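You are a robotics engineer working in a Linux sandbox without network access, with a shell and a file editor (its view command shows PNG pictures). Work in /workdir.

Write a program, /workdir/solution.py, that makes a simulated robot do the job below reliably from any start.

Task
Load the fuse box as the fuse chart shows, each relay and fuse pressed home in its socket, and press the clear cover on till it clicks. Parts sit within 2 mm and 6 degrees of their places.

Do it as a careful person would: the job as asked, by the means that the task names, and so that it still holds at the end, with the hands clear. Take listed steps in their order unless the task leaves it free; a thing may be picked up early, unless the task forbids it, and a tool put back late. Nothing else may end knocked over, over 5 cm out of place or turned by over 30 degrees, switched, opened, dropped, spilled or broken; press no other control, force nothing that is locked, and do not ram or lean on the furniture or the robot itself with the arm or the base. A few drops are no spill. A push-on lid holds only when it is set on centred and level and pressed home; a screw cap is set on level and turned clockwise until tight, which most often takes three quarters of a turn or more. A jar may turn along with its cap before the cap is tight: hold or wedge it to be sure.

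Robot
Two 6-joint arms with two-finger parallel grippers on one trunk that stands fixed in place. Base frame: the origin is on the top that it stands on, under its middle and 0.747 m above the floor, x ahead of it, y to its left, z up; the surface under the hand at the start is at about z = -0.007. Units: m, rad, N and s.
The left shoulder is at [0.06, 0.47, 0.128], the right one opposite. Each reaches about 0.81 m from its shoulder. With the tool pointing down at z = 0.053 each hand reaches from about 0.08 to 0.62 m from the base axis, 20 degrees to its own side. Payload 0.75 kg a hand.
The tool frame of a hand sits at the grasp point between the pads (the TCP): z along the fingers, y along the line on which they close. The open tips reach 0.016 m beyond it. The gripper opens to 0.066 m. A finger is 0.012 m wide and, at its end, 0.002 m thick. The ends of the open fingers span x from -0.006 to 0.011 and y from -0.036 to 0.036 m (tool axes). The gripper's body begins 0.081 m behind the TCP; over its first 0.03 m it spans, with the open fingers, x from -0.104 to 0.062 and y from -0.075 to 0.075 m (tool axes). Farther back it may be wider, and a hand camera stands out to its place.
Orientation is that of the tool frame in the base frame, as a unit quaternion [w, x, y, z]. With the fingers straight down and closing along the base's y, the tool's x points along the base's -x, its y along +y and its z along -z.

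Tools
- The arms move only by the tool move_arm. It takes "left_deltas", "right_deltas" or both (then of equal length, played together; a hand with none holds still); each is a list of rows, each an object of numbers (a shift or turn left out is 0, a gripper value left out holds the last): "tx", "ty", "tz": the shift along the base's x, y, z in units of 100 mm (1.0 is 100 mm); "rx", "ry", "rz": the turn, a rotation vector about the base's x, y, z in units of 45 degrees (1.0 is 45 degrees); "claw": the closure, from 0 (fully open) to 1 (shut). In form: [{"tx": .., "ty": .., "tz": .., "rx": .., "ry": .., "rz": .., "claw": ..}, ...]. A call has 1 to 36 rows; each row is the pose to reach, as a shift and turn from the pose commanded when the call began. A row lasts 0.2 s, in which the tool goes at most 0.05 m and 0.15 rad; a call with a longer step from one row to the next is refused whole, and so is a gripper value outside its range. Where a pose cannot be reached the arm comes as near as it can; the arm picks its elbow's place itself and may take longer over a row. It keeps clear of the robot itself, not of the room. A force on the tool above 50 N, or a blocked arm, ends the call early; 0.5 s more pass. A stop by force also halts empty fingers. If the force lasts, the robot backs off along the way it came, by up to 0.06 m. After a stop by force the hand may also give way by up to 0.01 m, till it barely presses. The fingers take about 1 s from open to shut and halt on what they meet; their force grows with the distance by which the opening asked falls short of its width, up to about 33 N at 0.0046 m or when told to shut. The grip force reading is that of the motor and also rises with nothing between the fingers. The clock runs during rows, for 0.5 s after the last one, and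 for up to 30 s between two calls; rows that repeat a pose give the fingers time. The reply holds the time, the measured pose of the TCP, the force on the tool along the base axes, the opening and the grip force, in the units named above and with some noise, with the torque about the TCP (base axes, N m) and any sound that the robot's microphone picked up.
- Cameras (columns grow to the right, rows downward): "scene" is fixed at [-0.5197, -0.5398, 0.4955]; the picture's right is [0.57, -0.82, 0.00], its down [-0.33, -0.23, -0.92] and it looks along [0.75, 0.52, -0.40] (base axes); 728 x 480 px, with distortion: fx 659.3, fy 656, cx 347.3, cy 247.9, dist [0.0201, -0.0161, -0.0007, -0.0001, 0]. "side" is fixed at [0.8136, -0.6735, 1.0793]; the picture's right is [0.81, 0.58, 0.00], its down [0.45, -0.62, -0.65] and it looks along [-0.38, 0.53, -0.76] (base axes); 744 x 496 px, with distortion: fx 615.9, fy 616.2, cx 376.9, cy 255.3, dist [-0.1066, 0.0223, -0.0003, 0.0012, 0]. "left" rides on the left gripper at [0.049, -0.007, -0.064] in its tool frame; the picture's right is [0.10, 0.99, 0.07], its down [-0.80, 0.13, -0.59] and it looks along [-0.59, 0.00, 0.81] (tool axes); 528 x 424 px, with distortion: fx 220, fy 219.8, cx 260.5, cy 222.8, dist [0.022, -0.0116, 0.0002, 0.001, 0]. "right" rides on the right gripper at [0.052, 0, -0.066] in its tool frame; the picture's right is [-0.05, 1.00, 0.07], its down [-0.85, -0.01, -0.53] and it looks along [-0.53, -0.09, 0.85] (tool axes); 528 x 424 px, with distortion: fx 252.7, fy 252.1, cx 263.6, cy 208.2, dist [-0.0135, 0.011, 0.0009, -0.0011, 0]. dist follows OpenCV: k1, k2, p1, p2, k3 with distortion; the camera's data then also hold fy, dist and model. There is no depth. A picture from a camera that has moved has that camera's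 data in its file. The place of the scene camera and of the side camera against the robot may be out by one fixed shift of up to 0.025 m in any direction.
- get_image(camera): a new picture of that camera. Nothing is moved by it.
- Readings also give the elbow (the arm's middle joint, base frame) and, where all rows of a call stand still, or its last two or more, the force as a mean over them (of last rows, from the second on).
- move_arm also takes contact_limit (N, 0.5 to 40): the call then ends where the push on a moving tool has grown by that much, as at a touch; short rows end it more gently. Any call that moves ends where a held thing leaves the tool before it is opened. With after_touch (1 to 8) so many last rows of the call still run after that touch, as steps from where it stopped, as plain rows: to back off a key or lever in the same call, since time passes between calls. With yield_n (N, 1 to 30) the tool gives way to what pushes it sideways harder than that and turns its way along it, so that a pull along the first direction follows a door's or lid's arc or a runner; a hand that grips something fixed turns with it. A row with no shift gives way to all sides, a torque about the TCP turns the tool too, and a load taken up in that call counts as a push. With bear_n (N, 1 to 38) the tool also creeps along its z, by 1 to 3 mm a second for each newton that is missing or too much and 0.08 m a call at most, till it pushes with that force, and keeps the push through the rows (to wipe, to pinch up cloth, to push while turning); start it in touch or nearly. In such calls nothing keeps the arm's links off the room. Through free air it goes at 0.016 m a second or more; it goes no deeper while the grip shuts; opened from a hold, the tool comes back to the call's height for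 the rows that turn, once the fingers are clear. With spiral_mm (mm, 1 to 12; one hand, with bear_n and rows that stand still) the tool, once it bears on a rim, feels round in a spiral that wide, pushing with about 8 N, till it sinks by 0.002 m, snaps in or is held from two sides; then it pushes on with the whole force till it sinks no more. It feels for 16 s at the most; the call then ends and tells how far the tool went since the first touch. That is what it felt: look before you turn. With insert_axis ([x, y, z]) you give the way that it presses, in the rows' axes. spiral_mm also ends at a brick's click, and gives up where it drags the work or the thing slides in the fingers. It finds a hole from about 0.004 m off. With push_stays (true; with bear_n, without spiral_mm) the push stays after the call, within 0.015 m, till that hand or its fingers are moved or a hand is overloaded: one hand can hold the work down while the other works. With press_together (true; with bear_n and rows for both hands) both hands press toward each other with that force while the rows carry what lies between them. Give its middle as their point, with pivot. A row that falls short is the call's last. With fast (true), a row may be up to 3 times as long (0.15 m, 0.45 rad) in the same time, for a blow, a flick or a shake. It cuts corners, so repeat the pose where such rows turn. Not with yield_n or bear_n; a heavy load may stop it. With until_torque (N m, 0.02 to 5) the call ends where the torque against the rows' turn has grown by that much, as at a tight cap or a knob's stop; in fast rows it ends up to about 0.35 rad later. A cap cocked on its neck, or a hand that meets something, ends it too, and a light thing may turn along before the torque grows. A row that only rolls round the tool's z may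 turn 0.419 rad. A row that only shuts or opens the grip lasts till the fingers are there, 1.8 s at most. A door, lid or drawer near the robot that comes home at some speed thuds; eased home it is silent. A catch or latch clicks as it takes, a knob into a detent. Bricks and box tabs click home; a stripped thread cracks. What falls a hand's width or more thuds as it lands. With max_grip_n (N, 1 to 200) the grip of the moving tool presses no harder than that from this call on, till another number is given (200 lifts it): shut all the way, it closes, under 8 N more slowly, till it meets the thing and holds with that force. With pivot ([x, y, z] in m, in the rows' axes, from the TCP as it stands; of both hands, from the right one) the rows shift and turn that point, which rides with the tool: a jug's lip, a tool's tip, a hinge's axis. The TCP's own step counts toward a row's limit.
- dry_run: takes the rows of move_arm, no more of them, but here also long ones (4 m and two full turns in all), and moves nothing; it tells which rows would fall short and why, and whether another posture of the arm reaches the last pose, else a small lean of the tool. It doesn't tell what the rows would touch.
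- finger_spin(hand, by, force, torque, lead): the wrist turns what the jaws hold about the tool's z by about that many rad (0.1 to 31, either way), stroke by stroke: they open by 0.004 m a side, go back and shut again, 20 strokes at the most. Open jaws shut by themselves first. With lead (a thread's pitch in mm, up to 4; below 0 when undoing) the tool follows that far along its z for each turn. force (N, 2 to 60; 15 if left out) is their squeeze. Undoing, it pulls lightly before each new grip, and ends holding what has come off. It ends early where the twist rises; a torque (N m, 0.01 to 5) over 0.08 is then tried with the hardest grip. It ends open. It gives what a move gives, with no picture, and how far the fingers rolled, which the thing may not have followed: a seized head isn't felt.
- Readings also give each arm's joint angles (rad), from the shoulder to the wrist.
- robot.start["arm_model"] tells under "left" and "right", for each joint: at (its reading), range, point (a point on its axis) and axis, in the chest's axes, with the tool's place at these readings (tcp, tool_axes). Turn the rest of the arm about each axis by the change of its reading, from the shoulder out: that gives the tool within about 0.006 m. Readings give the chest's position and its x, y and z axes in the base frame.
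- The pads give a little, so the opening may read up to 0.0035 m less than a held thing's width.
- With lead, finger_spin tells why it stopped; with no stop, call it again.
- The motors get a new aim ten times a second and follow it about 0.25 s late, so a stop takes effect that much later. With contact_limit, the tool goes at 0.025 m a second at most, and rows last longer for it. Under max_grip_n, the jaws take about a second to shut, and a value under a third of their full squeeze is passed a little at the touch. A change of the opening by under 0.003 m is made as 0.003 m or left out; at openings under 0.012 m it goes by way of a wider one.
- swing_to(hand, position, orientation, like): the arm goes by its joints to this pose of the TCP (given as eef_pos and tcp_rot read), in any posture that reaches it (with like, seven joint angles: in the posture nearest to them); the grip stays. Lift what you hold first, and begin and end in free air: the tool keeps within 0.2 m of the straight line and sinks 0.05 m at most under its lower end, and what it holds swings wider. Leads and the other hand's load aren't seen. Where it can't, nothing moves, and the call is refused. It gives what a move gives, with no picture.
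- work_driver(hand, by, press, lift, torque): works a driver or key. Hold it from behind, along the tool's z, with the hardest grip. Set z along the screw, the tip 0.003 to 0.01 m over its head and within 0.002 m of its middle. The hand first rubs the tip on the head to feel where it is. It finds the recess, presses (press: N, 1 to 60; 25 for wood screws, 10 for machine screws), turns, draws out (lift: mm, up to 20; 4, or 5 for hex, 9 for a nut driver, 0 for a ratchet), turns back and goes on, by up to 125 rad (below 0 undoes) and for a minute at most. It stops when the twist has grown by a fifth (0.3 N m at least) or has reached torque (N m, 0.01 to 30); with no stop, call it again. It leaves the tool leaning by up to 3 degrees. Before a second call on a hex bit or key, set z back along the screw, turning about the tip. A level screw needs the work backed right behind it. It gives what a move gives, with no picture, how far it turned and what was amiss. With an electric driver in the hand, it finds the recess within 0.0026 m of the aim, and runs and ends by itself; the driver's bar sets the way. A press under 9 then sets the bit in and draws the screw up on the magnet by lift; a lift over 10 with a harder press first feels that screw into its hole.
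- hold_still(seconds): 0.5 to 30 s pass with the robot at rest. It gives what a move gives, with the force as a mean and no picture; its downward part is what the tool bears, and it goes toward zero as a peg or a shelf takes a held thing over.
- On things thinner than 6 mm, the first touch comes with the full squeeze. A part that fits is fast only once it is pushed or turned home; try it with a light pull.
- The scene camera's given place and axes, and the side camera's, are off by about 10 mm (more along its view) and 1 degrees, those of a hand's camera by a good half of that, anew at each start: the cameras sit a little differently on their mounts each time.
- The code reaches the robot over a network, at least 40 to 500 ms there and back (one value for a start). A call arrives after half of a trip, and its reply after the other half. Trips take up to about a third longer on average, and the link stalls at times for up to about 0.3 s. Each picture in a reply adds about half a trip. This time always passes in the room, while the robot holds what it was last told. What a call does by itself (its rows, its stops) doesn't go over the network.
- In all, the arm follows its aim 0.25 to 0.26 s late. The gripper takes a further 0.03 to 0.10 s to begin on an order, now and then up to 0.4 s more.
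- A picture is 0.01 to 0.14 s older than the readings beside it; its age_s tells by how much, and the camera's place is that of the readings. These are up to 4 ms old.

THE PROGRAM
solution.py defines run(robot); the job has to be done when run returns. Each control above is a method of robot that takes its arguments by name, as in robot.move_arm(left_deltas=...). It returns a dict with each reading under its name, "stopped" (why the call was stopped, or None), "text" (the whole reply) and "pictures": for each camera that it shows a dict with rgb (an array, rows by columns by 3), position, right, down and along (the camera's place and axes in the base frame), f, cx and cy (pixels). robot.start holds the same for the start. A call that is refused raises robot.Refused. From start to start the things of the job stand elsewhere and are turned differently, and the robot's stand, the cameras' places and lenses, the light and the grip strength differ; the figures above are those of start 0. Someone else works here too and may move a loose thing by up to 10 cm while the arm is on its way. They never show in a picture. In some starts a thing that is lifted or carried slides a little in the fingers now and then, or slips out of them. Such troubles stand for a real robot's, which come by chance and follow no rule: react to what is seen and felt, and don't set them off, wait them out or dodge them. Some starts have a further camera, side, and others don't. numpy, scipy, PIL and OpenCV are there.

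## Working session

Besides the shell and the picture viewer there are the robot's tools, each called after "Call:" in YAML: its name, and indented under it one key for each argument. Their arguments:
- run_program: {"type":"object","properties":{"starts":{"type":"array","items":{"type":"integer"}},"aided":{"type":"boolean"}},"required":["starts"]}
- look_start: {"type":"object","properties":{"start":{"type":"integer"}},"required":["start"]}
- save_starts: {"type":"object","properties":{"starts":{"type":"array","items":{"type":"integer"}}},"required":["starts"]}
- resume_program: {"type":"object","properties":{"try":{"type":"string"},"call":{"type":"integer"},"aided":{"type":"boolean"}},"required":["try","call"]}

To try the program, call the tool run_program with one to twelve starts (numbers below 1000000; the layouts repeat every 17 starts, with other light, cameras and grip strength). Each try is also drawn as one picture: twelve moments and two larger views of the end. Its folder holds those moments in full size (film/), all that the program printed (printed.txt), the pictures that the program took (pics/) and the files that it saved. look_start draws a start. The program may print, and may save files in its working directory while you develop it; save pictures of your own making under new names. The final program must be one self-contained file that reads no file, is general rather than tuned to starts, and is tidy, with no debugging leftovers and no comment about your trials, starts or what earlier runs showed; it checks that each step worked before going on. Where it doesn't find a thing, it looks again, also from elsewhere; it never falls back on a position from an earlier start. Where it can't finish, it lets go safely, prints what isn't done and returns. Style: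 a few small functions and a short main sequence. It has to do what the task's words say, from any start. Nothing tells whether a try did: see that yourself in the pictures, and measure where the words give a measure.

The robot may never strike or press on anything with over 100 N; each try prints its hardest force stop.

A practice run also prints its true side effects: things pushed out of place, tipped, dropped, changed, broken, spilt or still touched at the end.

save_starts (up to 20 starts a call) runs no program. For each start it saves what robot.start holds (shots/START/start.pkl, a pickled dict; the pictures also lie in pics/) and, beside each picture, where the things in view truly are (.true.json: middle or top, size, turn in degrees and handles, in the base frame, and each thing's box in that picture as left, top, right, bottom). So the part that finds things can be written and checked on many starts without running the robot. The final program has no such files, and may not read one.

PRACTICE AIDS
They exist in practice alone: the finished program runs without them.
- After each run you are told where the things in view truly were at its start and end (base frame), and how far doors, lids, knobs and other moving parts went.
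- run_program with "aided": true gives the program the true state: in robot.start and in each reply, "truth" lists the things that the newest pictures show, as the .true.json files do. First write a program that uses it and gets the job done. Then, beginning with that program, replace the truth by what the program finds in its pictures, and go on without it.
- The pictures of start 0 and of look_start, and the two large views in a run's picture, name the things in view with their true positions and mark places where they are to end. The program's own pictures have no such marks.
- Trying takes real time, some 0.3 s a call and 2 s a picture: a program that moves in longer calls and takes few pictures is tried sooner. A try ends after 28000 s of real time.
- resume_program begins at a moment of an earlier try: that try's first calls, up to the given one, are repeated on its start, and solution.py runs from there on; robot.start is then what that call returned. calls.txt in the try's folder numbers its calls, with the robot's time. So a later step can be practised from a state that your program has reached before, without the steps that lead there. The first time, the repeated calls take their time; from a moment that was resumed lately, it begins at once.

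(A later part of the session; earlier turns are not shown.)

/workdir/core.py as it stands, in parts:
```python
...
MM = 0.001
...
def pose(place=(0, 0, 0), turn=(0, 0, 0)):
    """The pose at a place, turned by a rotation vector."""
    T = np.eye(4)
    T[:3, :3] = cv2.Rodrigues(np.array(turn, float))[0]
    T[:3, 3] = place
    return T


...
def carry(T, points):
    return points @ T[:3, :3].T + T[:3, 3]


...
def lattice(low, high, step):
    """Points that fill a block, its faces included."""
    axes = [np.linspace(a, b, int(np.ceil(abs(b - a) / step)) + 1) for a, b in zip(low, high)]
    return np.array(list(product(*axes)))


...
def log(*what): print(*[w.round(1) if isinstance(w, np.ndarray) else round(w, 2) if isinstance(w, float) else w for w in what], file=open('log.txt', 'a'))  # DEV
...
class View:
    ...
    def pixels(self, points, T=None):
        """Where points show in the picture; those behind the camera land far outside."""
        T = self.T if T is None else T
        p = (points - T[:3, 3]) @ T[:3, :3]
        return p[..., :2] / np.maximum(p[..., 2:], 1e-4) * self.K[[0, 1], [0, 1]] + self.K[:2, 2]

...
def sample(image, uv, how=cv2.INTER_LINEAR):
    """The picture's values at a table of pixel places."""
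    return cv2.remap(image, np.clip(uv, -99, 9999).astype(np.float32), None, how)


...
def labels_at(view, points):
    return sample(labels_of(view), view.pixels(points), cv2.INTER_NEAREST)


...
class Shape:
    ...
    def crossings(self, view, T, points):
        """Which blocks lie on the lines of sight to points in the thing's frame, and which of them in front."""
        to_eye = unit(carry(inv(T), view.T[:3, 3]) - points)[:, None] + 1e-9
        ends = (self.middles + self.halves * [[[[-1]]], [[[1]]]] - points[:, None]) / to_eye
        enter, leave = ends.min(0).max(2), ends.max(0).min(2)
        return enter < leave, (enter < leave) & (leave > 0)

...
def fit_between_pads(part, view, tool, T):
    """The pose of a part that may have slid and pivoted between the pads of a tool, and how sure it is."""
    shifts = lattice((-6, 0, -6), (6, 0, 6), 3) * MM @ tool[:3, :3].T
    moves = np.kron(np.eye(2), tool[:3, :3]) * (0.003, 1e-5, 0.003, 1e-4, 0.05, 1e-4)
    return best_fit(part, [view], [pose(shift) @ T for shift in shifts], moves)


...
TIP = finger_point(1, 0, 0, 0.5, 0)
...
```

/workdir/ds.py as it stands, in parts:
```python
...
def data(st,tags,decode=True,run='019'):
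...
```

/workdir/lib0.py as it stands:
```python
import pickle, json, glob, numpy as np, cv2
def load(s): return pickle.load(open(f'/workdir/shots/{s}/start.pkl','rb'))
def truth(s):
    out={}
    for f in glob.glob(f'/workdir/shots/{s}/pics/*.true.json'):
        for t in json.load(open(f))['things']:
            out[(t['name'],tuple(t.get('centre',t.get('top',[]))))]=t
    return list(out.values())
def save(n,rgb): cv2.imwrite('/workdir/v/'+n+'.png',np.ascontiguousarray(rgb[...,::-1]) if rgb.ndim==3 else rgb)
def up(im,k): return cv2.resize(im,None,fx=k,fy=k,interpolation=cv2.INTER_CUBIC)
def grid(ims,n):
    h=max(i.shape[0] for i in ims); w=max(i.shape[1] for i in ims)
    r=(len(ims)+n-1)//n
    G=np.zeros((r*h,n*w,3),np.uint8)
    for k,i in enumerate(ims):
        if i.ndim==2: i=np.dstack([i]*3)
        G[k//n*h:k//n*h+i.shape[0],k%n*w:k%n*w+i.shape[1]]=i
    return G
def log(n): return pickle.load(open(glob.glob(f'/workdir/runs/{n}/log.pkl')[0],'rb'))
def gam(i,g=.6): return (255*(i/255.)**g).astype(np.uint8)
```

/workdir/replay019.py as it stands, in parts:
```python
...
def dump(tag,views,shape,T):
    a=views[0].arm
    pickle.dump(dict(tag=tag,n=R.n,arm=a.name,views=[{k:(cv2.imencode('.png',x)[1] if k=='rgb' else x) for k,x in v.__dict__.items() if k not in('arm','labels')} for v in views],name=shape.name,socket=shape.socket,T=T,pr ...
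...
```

View /workdir/v/p.png

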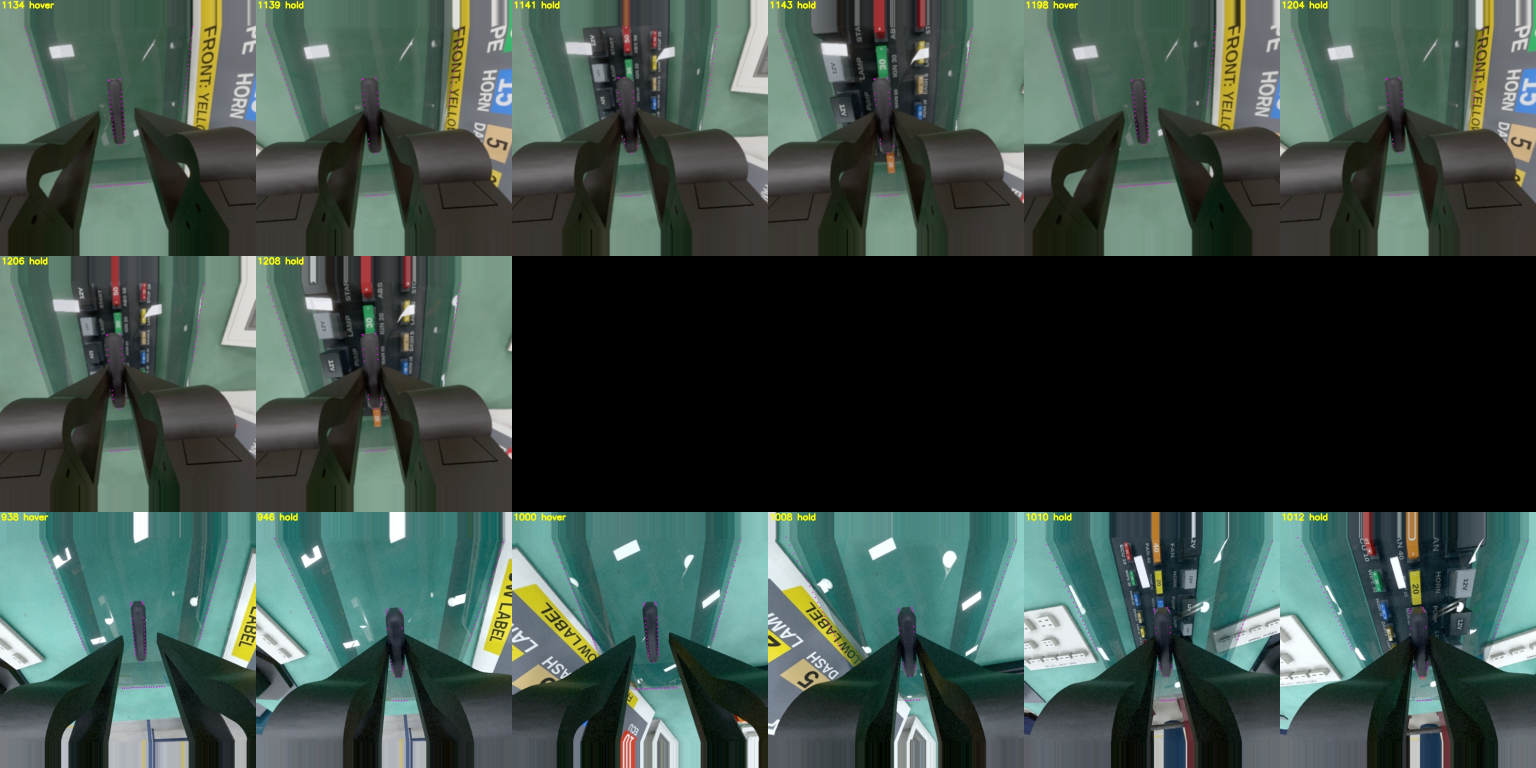

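```bash
cd /workdir && export OMP_NUM_THREADS=1 && cat > a.py <<'E'
from ds import *
P=[]
for run,sts in (('029',(21,22,23,30)),('030',(18,19,20,24,25,40)),('031',(26,27,28,31,32,33))):
  for st in sts:
    bo=ta=gh=None
    for e in data(st,['both','taken','hold'],run=run,decode=False):
        if e['tag']=='both': bo=e; g=gh
        elif e['tag']=='taken': ta=e
        else:
            gh=e
            if ta is not None and bo is not None:
                P.append(dict(id='%d@%d'%(st,ta['n']),v0=bo['views'][0],v1=ta['views'][0],T=bo['T'],Tg=g['T'],fit=ta['T'],th=e['thing'],err=None if e['true'] is None else (carry(inv(e['T']),e['true'])-e['c'])*1e3)); ta=bo=None
    L=[l for l in open('runs/%s_start%d/log.txt'%(run,st)) if l.startswith('  taken')]; Q=[p for p in P if p['id'].startswith('%d@'%st)]
    print(st,len(L),len(Q))
    for l,p in zip(L,Q): p['sure']=float(l.split()[1]); p['d']=np.array(l.split('[')[1].split(']')[0].split(),float); p['rot']=float(l.split()[-1])
pickle.dump(P,open('/tmp/taken.pkl','wb'))
E
python a.py | tr '\n' ';'; cat > b.py <<'E'
from dev import *
P=pickle.load(open('/tmp/taken.pkl','rb'))
def slide_between(part, first, second, S, T, tool):
    points = np.vstack([lattice(m - h - MM, m + h + MM, part.size[0] / 18) for m, h in zip(part.middles, part.halves)])
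    shown = [labels_at(view, carry(P, points)[None])[0] > 0 for view, P in ((first, S), (second, T))]
    points = points[np.all(shown, 0) & ~part.crossings(first, S, points)[1].any(1)]
    before, after = (cv2.GaussianBlur(np.sqrt(np.float32(view.rgb)), (0, 0), 1) for view in (first, second))
    before = sample(before, first.pixels(carry(S, points))[None]).ravel()
    def match(step):
        return np.corrcoef(before, sample(after, second.pixels(carry(slid(step), points))[None]).ravel())[0, 1] - 0.01 * norm(step)
    def slid(step): return tool @ pose(TIP + step * (MM, 0, MM), step * Y / 20) @ pose(-TIP) @ inv(tool) @ T
    best = max(lattice((-9, -6, -9), (9, 6, 9), 1.5), key=match)
    best = max(best + lattice((-1, -1, -1), (1, 1, 1), 0.5), key=match)
    return slid(best), match(best), match(0 * best), best
for p in P:
    for k in('v0','v1'): p[k].rgb=cv2.imdecode(p[k].rgb,1)
    guess=p['fit']@pose(-p['d']*MM); tool=p['v1'].others[0][0]
    S=fit_between_pads(p['th'],p['v0'],tool,p['T'])[0]
    S2=p['Tg']; guess=guess@inv(S)@S2
    T,m,m0,best=slide_between(p['th'],p['v0'],p['v1'],S2,guess,tool)
    applied=p['d']*(p['sure']>.33 and norm(p['d'])>1); true=p['err']+applied if p['err'] is not None else np.zeros(3)
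    d=(inv(guess)@T)[:3,3]*1e3; p['r']=(norm(d),m,m0)
    if norm(d)>1.3 or norm(true)>4.2 or norm(p['d'])>1.5 or m<.5: print(p['id'],p['th'].name[:9],'true',true.round(),'old',p['d'],p['sure'],'new',d.round(1),best[1],'%.2f %.2f'%(m,m0))
    p['v0']=p['v1']=None
print(np.percentile([p['r'] for p in P],(5,50,90),axis=0))
E
time python b.py
```

```text
21 14 14;22 16 16;23 10 10;30 15 15;18 15 15;19 15 15;20 16 16;24 15 15;25 15 15;40 15 15;26 16 16;27 14 14;28 16 16;31 12 12;32 16 16;33 16 16;21@219 black pow true [1. 1. 0.] old [ 0.1 -0.   1.8] 0.58 new [ 0.4 -0.   1.8] 0.5 0.69 0.63
21@373 orange la true [-1.  1.  0.] old [0.3 0.  0.2] 0.61 new [-3.2  0.  -7.8] 4.0 0.54 0.47
21@418 yellow la true [1. 1. 0.] old [ 0.4  0.  -0.2] 0.68 new [-1.3  0.   0.1] 1.0 0.53 0.50
21@464 blue larg true [1. 1. 0.] old [ 0.9 -0.  -0.2] 0.71 new [-5.8  0.   1.3] 6.0 0.43 0.28
21@625 red small true [0. 0. 0.] old [ 0.4 -0.  -0.8] 0.48 new [  0.6  -0.  -10.1] -0.5 0.61 0.29
21@674 green sma true [1. 1. 0.] old [ 0.2 -0.   0.3] 0.49 new [-1.3 -0.   7.2] -2.0 0.49 0.31
21@746 blue smal true [-1.  0.  0.] old [-0.3 -0.  -0.7] 0.58 new [ 3.4 -0.   2.1] -2.0 0.37 0.11
21@848 red small true [-0.  0. -1.] old [ 0.  -0.  -2.3] 0.59 new [ 1.4 -0.   2.4] 2.5 0.31 0.25
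22@201 black pow true [-0. -1. -1.] old [-0.  -0.  -0.6] 0.6 new [ 0.3  0.  -1.6] 1.0 0.82 0.69
22@343 orange la true [-1. -0. -0.] old [ 0.   0.  -0.5] 0.46 new [ 5.9 -0.  -0.8] 6.0 0.63 0.60
22@430 blue larg true [-0. -1.  2.] old [ 0.3 -0.  -0.1] 0.62 new [0.7 0.  1.4] -0.5 0.44 0.39
22@472 green lar true [ 1. -1.  1.] old [ 0.1 -0.  -0.3] 0.62 new [1.2 0.  1.7] 2.5 0.56 0.48
22@667 green sma true [-1. -0. -0.] old [-0.6 -0.  -1.3] 0.35 new [-1.5 -0.   5.6] -4.0 0.59 0.21
22@714 blue smal true [-1. -0. -0.] old [ 0.1  0.  -0.6] 0.38 new [-0.5  0.   7.5] -2.5 0.59 -0.21
22@766 tan small true [-1. -0. -1.] old [0.3 0.  0.3] 0.48 new [-3.7  0.  -8.5] -2.5 0.43 0.14
23@282 black pow true [-1. -0.  0.] old [-0.5  0.  -0.5] 0.71 new [-0.6  0.   4.1] 2.5 0.59 0.45
23@328 grey micr true [ 0.  0. -1.] old [ 0.2  0.  -0.2] 0.79 new [-11.4  -0.   -8.1] -6.0 0.45 0.38
23@654 green lar true [-1. -0. -0.] old [-0.4 -0.   0.1] 0.6 new [ 0.8 -0.   1.1] 1.0 0.56 0.49
30@165 grey micr true [ 0.  1. -3.] old [0.1 0.  0.2] 0.69 new [ 4.5 -0.  -1.7] 1.5 0.38 0.11
30@298 grey micr true [ 1.  0. -2.] old [ 0.3  0.  -0.3] 0.68 new [ 0.5 -0.  -1.5] 0.0 0.48 0.31
30@356 black pow true [ 2.  1. -4.] old [-0.  -0.   0.6] 0.56 new [ 0.1  0.  -1. ] 1.0 0.69 0.65
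30@415 orange la true [ 1. -0. -1.] old [ 0.3 -0.   1.2] 0.65 new [4.3 0.  4.2] -4.0 0.44 0.10
30@468 yellow la true [ 1.  0. -3.] old [ 0.2  0.  -0.8] 0.61 new [1.9 0.  1.2] -1.5 0.48 0.42
30@514 blue larg true [ 1.  1. -1.] old [ 0.3 -0.   0.1] 0.61 new [3.3 0.1 6.3] -5.5 0.40 0.03
30@558 green lar true [ 1.  1. -3.] old [ 1.1 -0.  -1.1] 0.36 new [-3.  -0.  -3.5] 5.5 0.37 0.29
30@608 red large true [ 1.  0. -1.] old [ 0.7 -0.   1.3] 0.51 new [-3.1 -0.1 -9.5] 0.0 0.43 0.12
30@675 red small true [0. 0. 0.] old [ 1.6  0.  -5.3] 0.62 new [-1.3  0.  -2.9] -2.5 0.44 0.36
30@742 green sma true [1. 1. 0.] old [ 0.5 -0.   0.4] 0.39 new [0.7 0.  1.5] -0.5 0.77 0.66
30@822 blue smal true [ 2. -1.  3.] old [-0.7  0.   1.9] 0.47 new [-0.9 -0.   2.5] 3.5 0.72 0.13
30@870 tan small true [ 4. -0. -5.] old [ 2.9  0.  -5.9] 0.62 new [-1.   0.   8.9] 2.5 0.60 -0.13
30@917 yellow sm true [ 0. -1.  1.] old [-0.6 -0.  -0.7] 0.56 new [-0.8  0.  -1. ] -0.5 0.88 0.81
30@968 red small true [ 2. -1. -0.] old [ 1.   0.  -2.9] 0.66 new [-3.3  0.  -0.6] 2.5 0.51 0.35
18@117 black pow true [ 1. -1.  0.] old [0.7 0.  0.7] 0.6 new [ 0.4 -0.  -3.8] 7.0 0.39 0.11
18@430 yellow la true [ 1. -1.  0.] old [ 0.1  0.  -1.3] 0.53 new [ 1.7 -0.  -0.9] 4.0 0.36 0.22
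18@473 blue larg true [ 1. -1. -1.] old [-0.  -0.  -1.2] 0.6 new [ 1. -0. -1.] 3.0 0.32 0.22
18@630 red small true [0. 0. 0.] old [-0.2  0.  -0.2] 0.53 new [-4.3 -0.   0.2] -1.0 0.78 0.37
18@749 blue smal true [ 0. -1. -3.] old [0.1 0.  0.9] 0.51 new [-0.1  0.   2. ] 2.5 0.74 0.55
18@798 tan small true [-0. -1. -0.] old [-0.2  0.  -0.3] 0.49 new [ 4.5 -0.   0.6] 0.0 0.54 -0.00
18@847 yellow sm true [ 0. -0.  0.] old [-0.4 -0.   0.2] 0.47 new [-1.5 -0.  -0.3] -1.0 0.67 0.55
18@958 red small true [ 2. -1. -1.] old [-0.6 -0.  -2.6] 0.5 new [-0.9  0.  -1. ] 1.0 0.49 0.29
19@179 grey micr true [-1.  1.  0.] old [ 0.3  0.  -0.5] 0.77 new [-5.4 -0.  -1.7] -0.5 0.43 0.07
19@227 black pow true [ 1.  0. -0.] old [0.3 0.  0.4] 0.7 new [-0.7 -0.  -7.5] 2.5 0.58 0.52
19@332 black pow true [ 0. -0. -0.] old [0.1 0.  0.4] 0.68 new [ 0.   0.  -1.5] 0.0 0.75 0.68
19@498 blue larg true [ 0.  0. -0.] old [ 0.3 -0.   0.4] 0.64 new [ 4.8 -0.   4.9] 4.5 0.46 0.14
19@825 green sma true [ 1.  0. -1.] old [ 0.1 -0.  -0.1] 0.7 new [ 4.  -0.   9.2] 5.0 0.55 0.15
19@869 blue smal true [ 2.  0. -1.] old [0.1 0.  0.6] 0.47 new [-1.3  0.   3. ] -0.5 0.46 0.19
19@1006 yellow sm true [-0.  0. -0.] old [ 0.1 -0.   0.5] 0.48 new [-8.9  0.  -1.9] -5.0 0.32 0.10
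19@1058 red small true [ 2. -0. -5.] old [-0.2 -0.  -4.5] 0.5 new [ 7.9 -0.  -6.2] -4.0 0.42 -0.04
20@240 black pow true [-1.  1.  0.] old [0.2 0.  0.2] 0.72 new [-1.3  0.  -2.5] 1.0 0.50 0.32
20@449 orange la true [ 0. -0. -0.] old [ 0.6  0.  -0. ] 0.54 new [ 0.5  0.  -1.4] 1.0 0.86 0.82
20@505 yellow la true [-2.  0. -1.] old [-1.3 -0.  -1. ] 0.7 new [ 0.7  0.  -0.6] 1.0 0.66 0.56
20@602 green lar true [-1.  1.  0.] old [ 0.1  0.  -0.2] 0.61 new [ 1.2 -0.  -0.1] 1.0 0.47 0.41
20@726 red small true [0. 0. 0.] old [-0.5  0.  -4.3] 0.53 new [-3.7  0.  -2.4] -3.0 0.64 0.49
20@898 red small true [0. 0. 0.] old [-0.4  0.  -1.9] 0.53 new [-4.5 -0.   0.1] 1.0 0.43 0.31
20@1174 blue smal true [-2. -0. -4.] old [-0.5 -0.  -8.9] 0.4 new [11.9 -0.1 -6.3] 5.0 0.49 -0.14
20@1346 tan small true [-3. -1.  1.] old [-0.1  0.   1.3] 0.39 new [-0.2 -0.   1.5] 0.5 0.81 0.61
20@1520 tan small true [-1.  1. -0.] old [-0.2  0.  -0.4] 0.54 new [ 8.6 -0.   4.5] -4.5 0.42 0.01
24@113 black pow true [-1. -0. -1.] old [-0.4  0.   0.7] 0.61 new [-2.7 -0.  -0. ] 1.0 0.56 0.48
24@332 grey micr true [ 0.  1. -2.] old [ 0.4 -0.  -0.1] 0.61 new [ 0.9  0.  -1. ] 1.0 0.87 0.69
24@518 blue larg true [ 0.  1. -2.] old [ 0.2  0.  -1.1] 0.47 new [-0.9 -0.1 10. ] 2.5 0.28 0.11
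24@566 green lar true [-0.  1. -0.] old [0.5 0.  0.9] 0.35 new [ -1.6   0.  -10.1] -2.0 0.45 0.14
24@610 red large true [-0.  1. -2.] old [0. 0. 2.] 0.54 new [-12.1  -0.  -10.2] 7.0 0.39 0.19
24@674 red small true [0. 0. 0.] old [ 0.  0. -0.] 0.39 new [-0.  0.  2.] 0.0 0.45 0.26
24@833 blue smal true [-0.  0.  2.] old [-4.7  0.   1.5] 0.5 new [-3.5  0.   0.7] 4.0 0.59 0.13
24@886 blue smal true [-1. -0. -0.] old [ 1.5  0.  -0.7] 0.41 new [ 1.4 -0.  -1. ] 0.5 0.80 0.61
24@935 tan small true [-1.  0. -0.] old [ 0.6  0.  -0.1] 0.42 new [ 1.6  0.  -7. ] 1.0 0.57 -0.22
24@1006 yellow sm true [-1. -0. -1.] old [ 1.  -0.  -1.1] 0.51 new [ 1.   0.  -1.4] -0.5 0.85 0.66
25@110 black pow true [ 2.  0. -1.] old [0.2 0.  0.7] 0.68 new [ 6.   0.1 -2.4] -5.0 0.55 0.31
25@263 grey micr true [-1. -0. -1.] old [-0.1  0.   0.1] 0.71 new [ 0.4 -0.  -0. ] -0.5 0.49 0.47
25@373 orange la true [-0. -0. -0.] old [ 0.2 -0.  -0.3] 0.66 new [ 0.5 -0.  -0.5] 0.0 0.46 0.42
25@792 tan small true [-0. -1. -2.] old [-0.8  0.  -1.1] 0.53 new [-0.4 -0.  -3. ] -1.0 0.60 0.16
40@118 black pow true [ 0. -0.  0.] old [0.1 0.  0.2] 0.75 new [1.  0.  1.6] 1.5 0.63 0.53
40@217 black pow true [ 1.  0. -1.] old [ 0.3  0.  -0.1] 0.69 new [1. 0. 2.] 0.0 0.62 0.52
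40@266 grey micr true [ 1. -1. -0.] old [0.4 0.  0.7] 0.68 new [-10.4  -0.1  -8.8] -4.0 0.56 0.48
40@517 green lar true [ 1. -0.  0.] old [ 0.1 -0.   0.4] 0.56 new [-0.5  0.   1.6] 1.5 0.49 0.41
40@568 red large true [ 1.  0. -1.] old [ 0.6 -0.   0.1] 0.57 new [ 0.9 -0.   1. ] 0.5 0.55 0.47
40@768 green sma true [ 1.  0. -1.] old [-0.9  0.   1.6] 0.56 new [-2.7  0.  -9.5] -1.0 0.62 0.49
40@935 yellow sm true [ 0.  0. -1.] old [-0.2  0.  -0.6] 0.61 new [ 4.7 -0.  -9.8] 2.5 0.61 0.50
40@979 red small true [ 1. -0. -0.] old [-0.8  0.   1.2] 0.44 new [-0.7 -0.   1.3] -0.5 0.83 0.66
26@126 black pow true [-0.  0. -0.] old [ 0.2  0.  -0.2] 0.62 new [ 0.6 -0.  -2.4] 1.5 0.76 0.26
26@419 orange la true [ 1. -0.  1.] old [ 0.6 -0.   0.1] 0.43 new [ 1.8 -0.   0.3] 3.0 0.63 0.47
26@481 yellow la true [ 1. -0.  1.] old [-0.3 -0.  -1.3] 0.65 new [-0.9  0.  -1.5] 1.0 0.58 0.36
26@738 red small true [ 1. -0. -0.] old [-0.4 -0.  -0.3] 0.51 new [ 1.4  0.  -0.3] -3.5 0.78 0.57
26@782 green sma true [-1. -0.  0.] old [-1.2  0.   7. ] 0.32 new [0.4 0.  1.8] 0.5 0.57 0.53
26@883 tan small true [-6. -0.  1.] old [-6.1 -0.   0.8] 0.41 new [-1.2  0.  -2.3] -1.0 0.56 0.09
26@928 yellow sm true [ 1.  0. -0.] old [-5.3  0.  -0.2] 0.38 new [-0.5 -0.  -0.5] 0.0 0.47 0.46
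26@1022 yellow sm true [ 1.  1. -0.] old [ 1.3 -0.  -1.4] 0.43 new [ 1.4 -0.  -1. ] 2.0 0.51 0.43
27@138 grey micr true [ 1.  0. -0.] old [ 1.4 -0.  -4.8] 0.38 new [ 0.5 -0.  -0.5] 0.0 0.38 0.31
27@437 yellow la true [-1.  1. -1.] old [-0.1 -0.  -0. ] 0.42 new [ 0.  -0.  -1.8] 1.5 0.75 0.70
27@481 blue larg true [ 1.  0. -2.] old [-0.  -0.  -0.3] 0.45 new [-7.8 -0.  -0. ] -1.0 0.53 -0.22
27@521 green lar true [-0.  1.  0.] old [ 0.  -6.9 -1.1] 0.46 new [0. 0. 0.] 0.0 0.79 0.79
27@585 green lar true [-1. -0.  0.] old [-1.6 -0.   0.6] 0.42 new [-1.8 -0.   1. ] 0.0 0.70 0.55
27@626 red large true [-1. -1. -0.] old [-0.4 -0.  -0.6] 0.63 new [ 0.9 -0.   1.6] 2.5 0.38 0.16
27@693 red small true [ 2. -0.  0.] old [0.9 0.  1. ] 0.38 new [1.2 0.  1.4] 0.0 0.69 0.51
27@765 green sma true [ 2.  0. -0.] old [ 1.3 -0.  -1.5] 0.33 new [ 1.3 -0.  -1.6] 1.5 0.58 0.49
27@862 tan small true [ 1.  0. -1.] old [-0.1  0.  -0.1] 0.43 new [ 2.8 -0.  -8.2] -5.0 0.56 0.12
27@915 yellow sm true [-1.  1.  0.] old [-0.3  0.   0.6] 0.58 new [-0.8 -0.  -1.2] 0.5 0.67 0.48
27@960 red small true [0. 0. 0.] old [-1.  -0.  -1.3] 0.52 new [-0.9 -0.   8.4] -6.5 0.41 0.28
28@114 black pow true [-1.  2. -2.] old [-0.7  0.  -0.3] 0.59 new [-1.2 -0.1  5.9] 4.0 0.46 0.29
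28@250 grey micr true [-1.  1. -0.] old [-0.7  0.   0. ] 0.63 new [-1.3 -0.  -0.5] -0.5 0.71 0.54
28@397 yellow la true [-1.  1. -1.] old [-0.8 -0.  -0.3] 0.53 new [-1.9  0.  -1.2] -1.0 0.83 0.78
28@444 blue larg true [-1.  0. -0.] old [0.2 0.  0.1] 0.66 new [ 3. -0.  1.] 0.0 0.40 0.15
28@549 red large true [-2.  0. -1.] old [-0.   0.  -0.1] 0.6 new [ 5.9 -0.  -0.7] -3.0 0.47 0.30
28@708 blue smal true [-2. -2. -7.] old [ 4.5 -0.  -6.1] 0.25 new [ -0.5  -0.  -10.4] 1.0 0.35 -0.39
28@804 tan small true [-0.  1.  1.] old [ 0.5 -0.   0.4] 0.36 new [ 5.2  0.  -0.6] -1.5 0.62 0.28
28@853 yellow sm true [-3.  1.  1.] old [-2.1 -0.   0.3] 0.53 new [-1.5  0.   0.4] -1.5 0.77 0.72
31@359 orange la true [ 1.  1. -1.] old [0.7 0.  1.5] 0.63 new [ 2.2 -0.   1. ] -0.5 0.69 0.49
31@423 yellow la true [ 1. -0. -2.] old [1.3 0.  0.8] 0.47 new [ 0.8 -0.   1.1] 0.5 0.80 0.74
31@518 green lar true [-0.  1. -4.] old [ 0.2  0.  -1. ] 0.69 new [ 2.7 -0.  -0.9] -1.0 0.57 0.32
31@883 blue smal true [-2. -0. -3.] old [-0.4  0.  -0.4] 0.51 new [ 2.9  0.  -5.6] 7.0 0.67 0.27
32@205 black pow true [ 1. -1.  0.] old [-0.1  0.   0.3] 0.66 new [-0.6  0.   1.2] 2.0 0.76 0.63
32@355 orange la true [ 1. -1. -1.] old [ 0.3 -0.  -0.1] 0.45 new [ 2.1 -0.  -0.5] -0.5 0.48 0.30
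32@449 yellow la true [ 2. -1. -1.] old [ 0.3 -0.  -0.3] 0.72 new [-0.4  0.   0.5] 2.0 0.42 0.38
32@495 blue larg true [ 1. -0.  0.] old [-0.1 -0.   1.1] 0.41 new [ -0.1  -0.  -10. ] 2.5 0.40 0.19
32@543 green lar true [ 0. -1. -1.] old [-0.1 -0.   0.1] 0.36 new [ 1.2 -0.   2.6] 1.0 0.39 0.23
32@604 red large true [-0. -1. -1.] old [-0.4 -0.   2.7] 0.55 new [-0.3 -0.   3.9] -1.5 0.67 0.32
32@720 green sma true [-1. -1. -2.] old [-0.6  0.  -1.9] 0.48 new [-0.3 -0.  -1. ] 0.5 0.79 0.69
32@764 blue smal true [ 0. -0. -2.] old [-0.1  0.   0.2] 0.59 new [-0.1 -0.   4.6] 1.0 0.56 0.17
32@811 tan small true [ 0. -0. -1.] old [ 0.4  0.  -0.9] 0.47 new [-4.1 -0.  -2. ] 0.5 0.59 -0.59
32@860 yellow sm true [ 0. -1. -1.] old [-0.4  0.  -1.1] 0.5 new [-5.1 -0.  -0.3] 2.0 0.65 0.27
32@908 red small true [0. 0. 0.] old [0.6 0.  0.1] 0.58 new [ 1.4 -0.  -9.6] -2.0 0.47 -0.35
33@205 black pow true [ 1. -0.  2.] old [0.2 0.  0.7] 0.65 new [-0.5 -0.   1.5] 1.5 0.58 0.55
33@682 red small true [1. 1. 0.] old [-1.2 -0.  -0.2] 0.68 new [-1.3 -0.  -0.4] 0.5 0.67 0.64
33@726 green sma true [ 1. -0. -5.] old [-0.1  0.  -2.5] 0.4 new [-3.5 -0.  -9.3] 4.0 0.65 -0.02
33@772 blue smal true [-1.  0. -1.] old [-1.7 -0.   0.1] 0.59 new [-1.1 -0.  -0.3] 0.5 0.92 0.91
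33@921 red small true [0. 0. 0.] old [-1. -0. -4.] 0.58 new [-1.1  0.  -3.8] 0.0 0.68 0.45
[[0.     0.3897 0.0279]
 [1.2615 0.6661 0.5584]
 [7.6583 0.8861 0.8525]]
real	2m33.429s
user	2m32.229s
sys	0m0.135s
```

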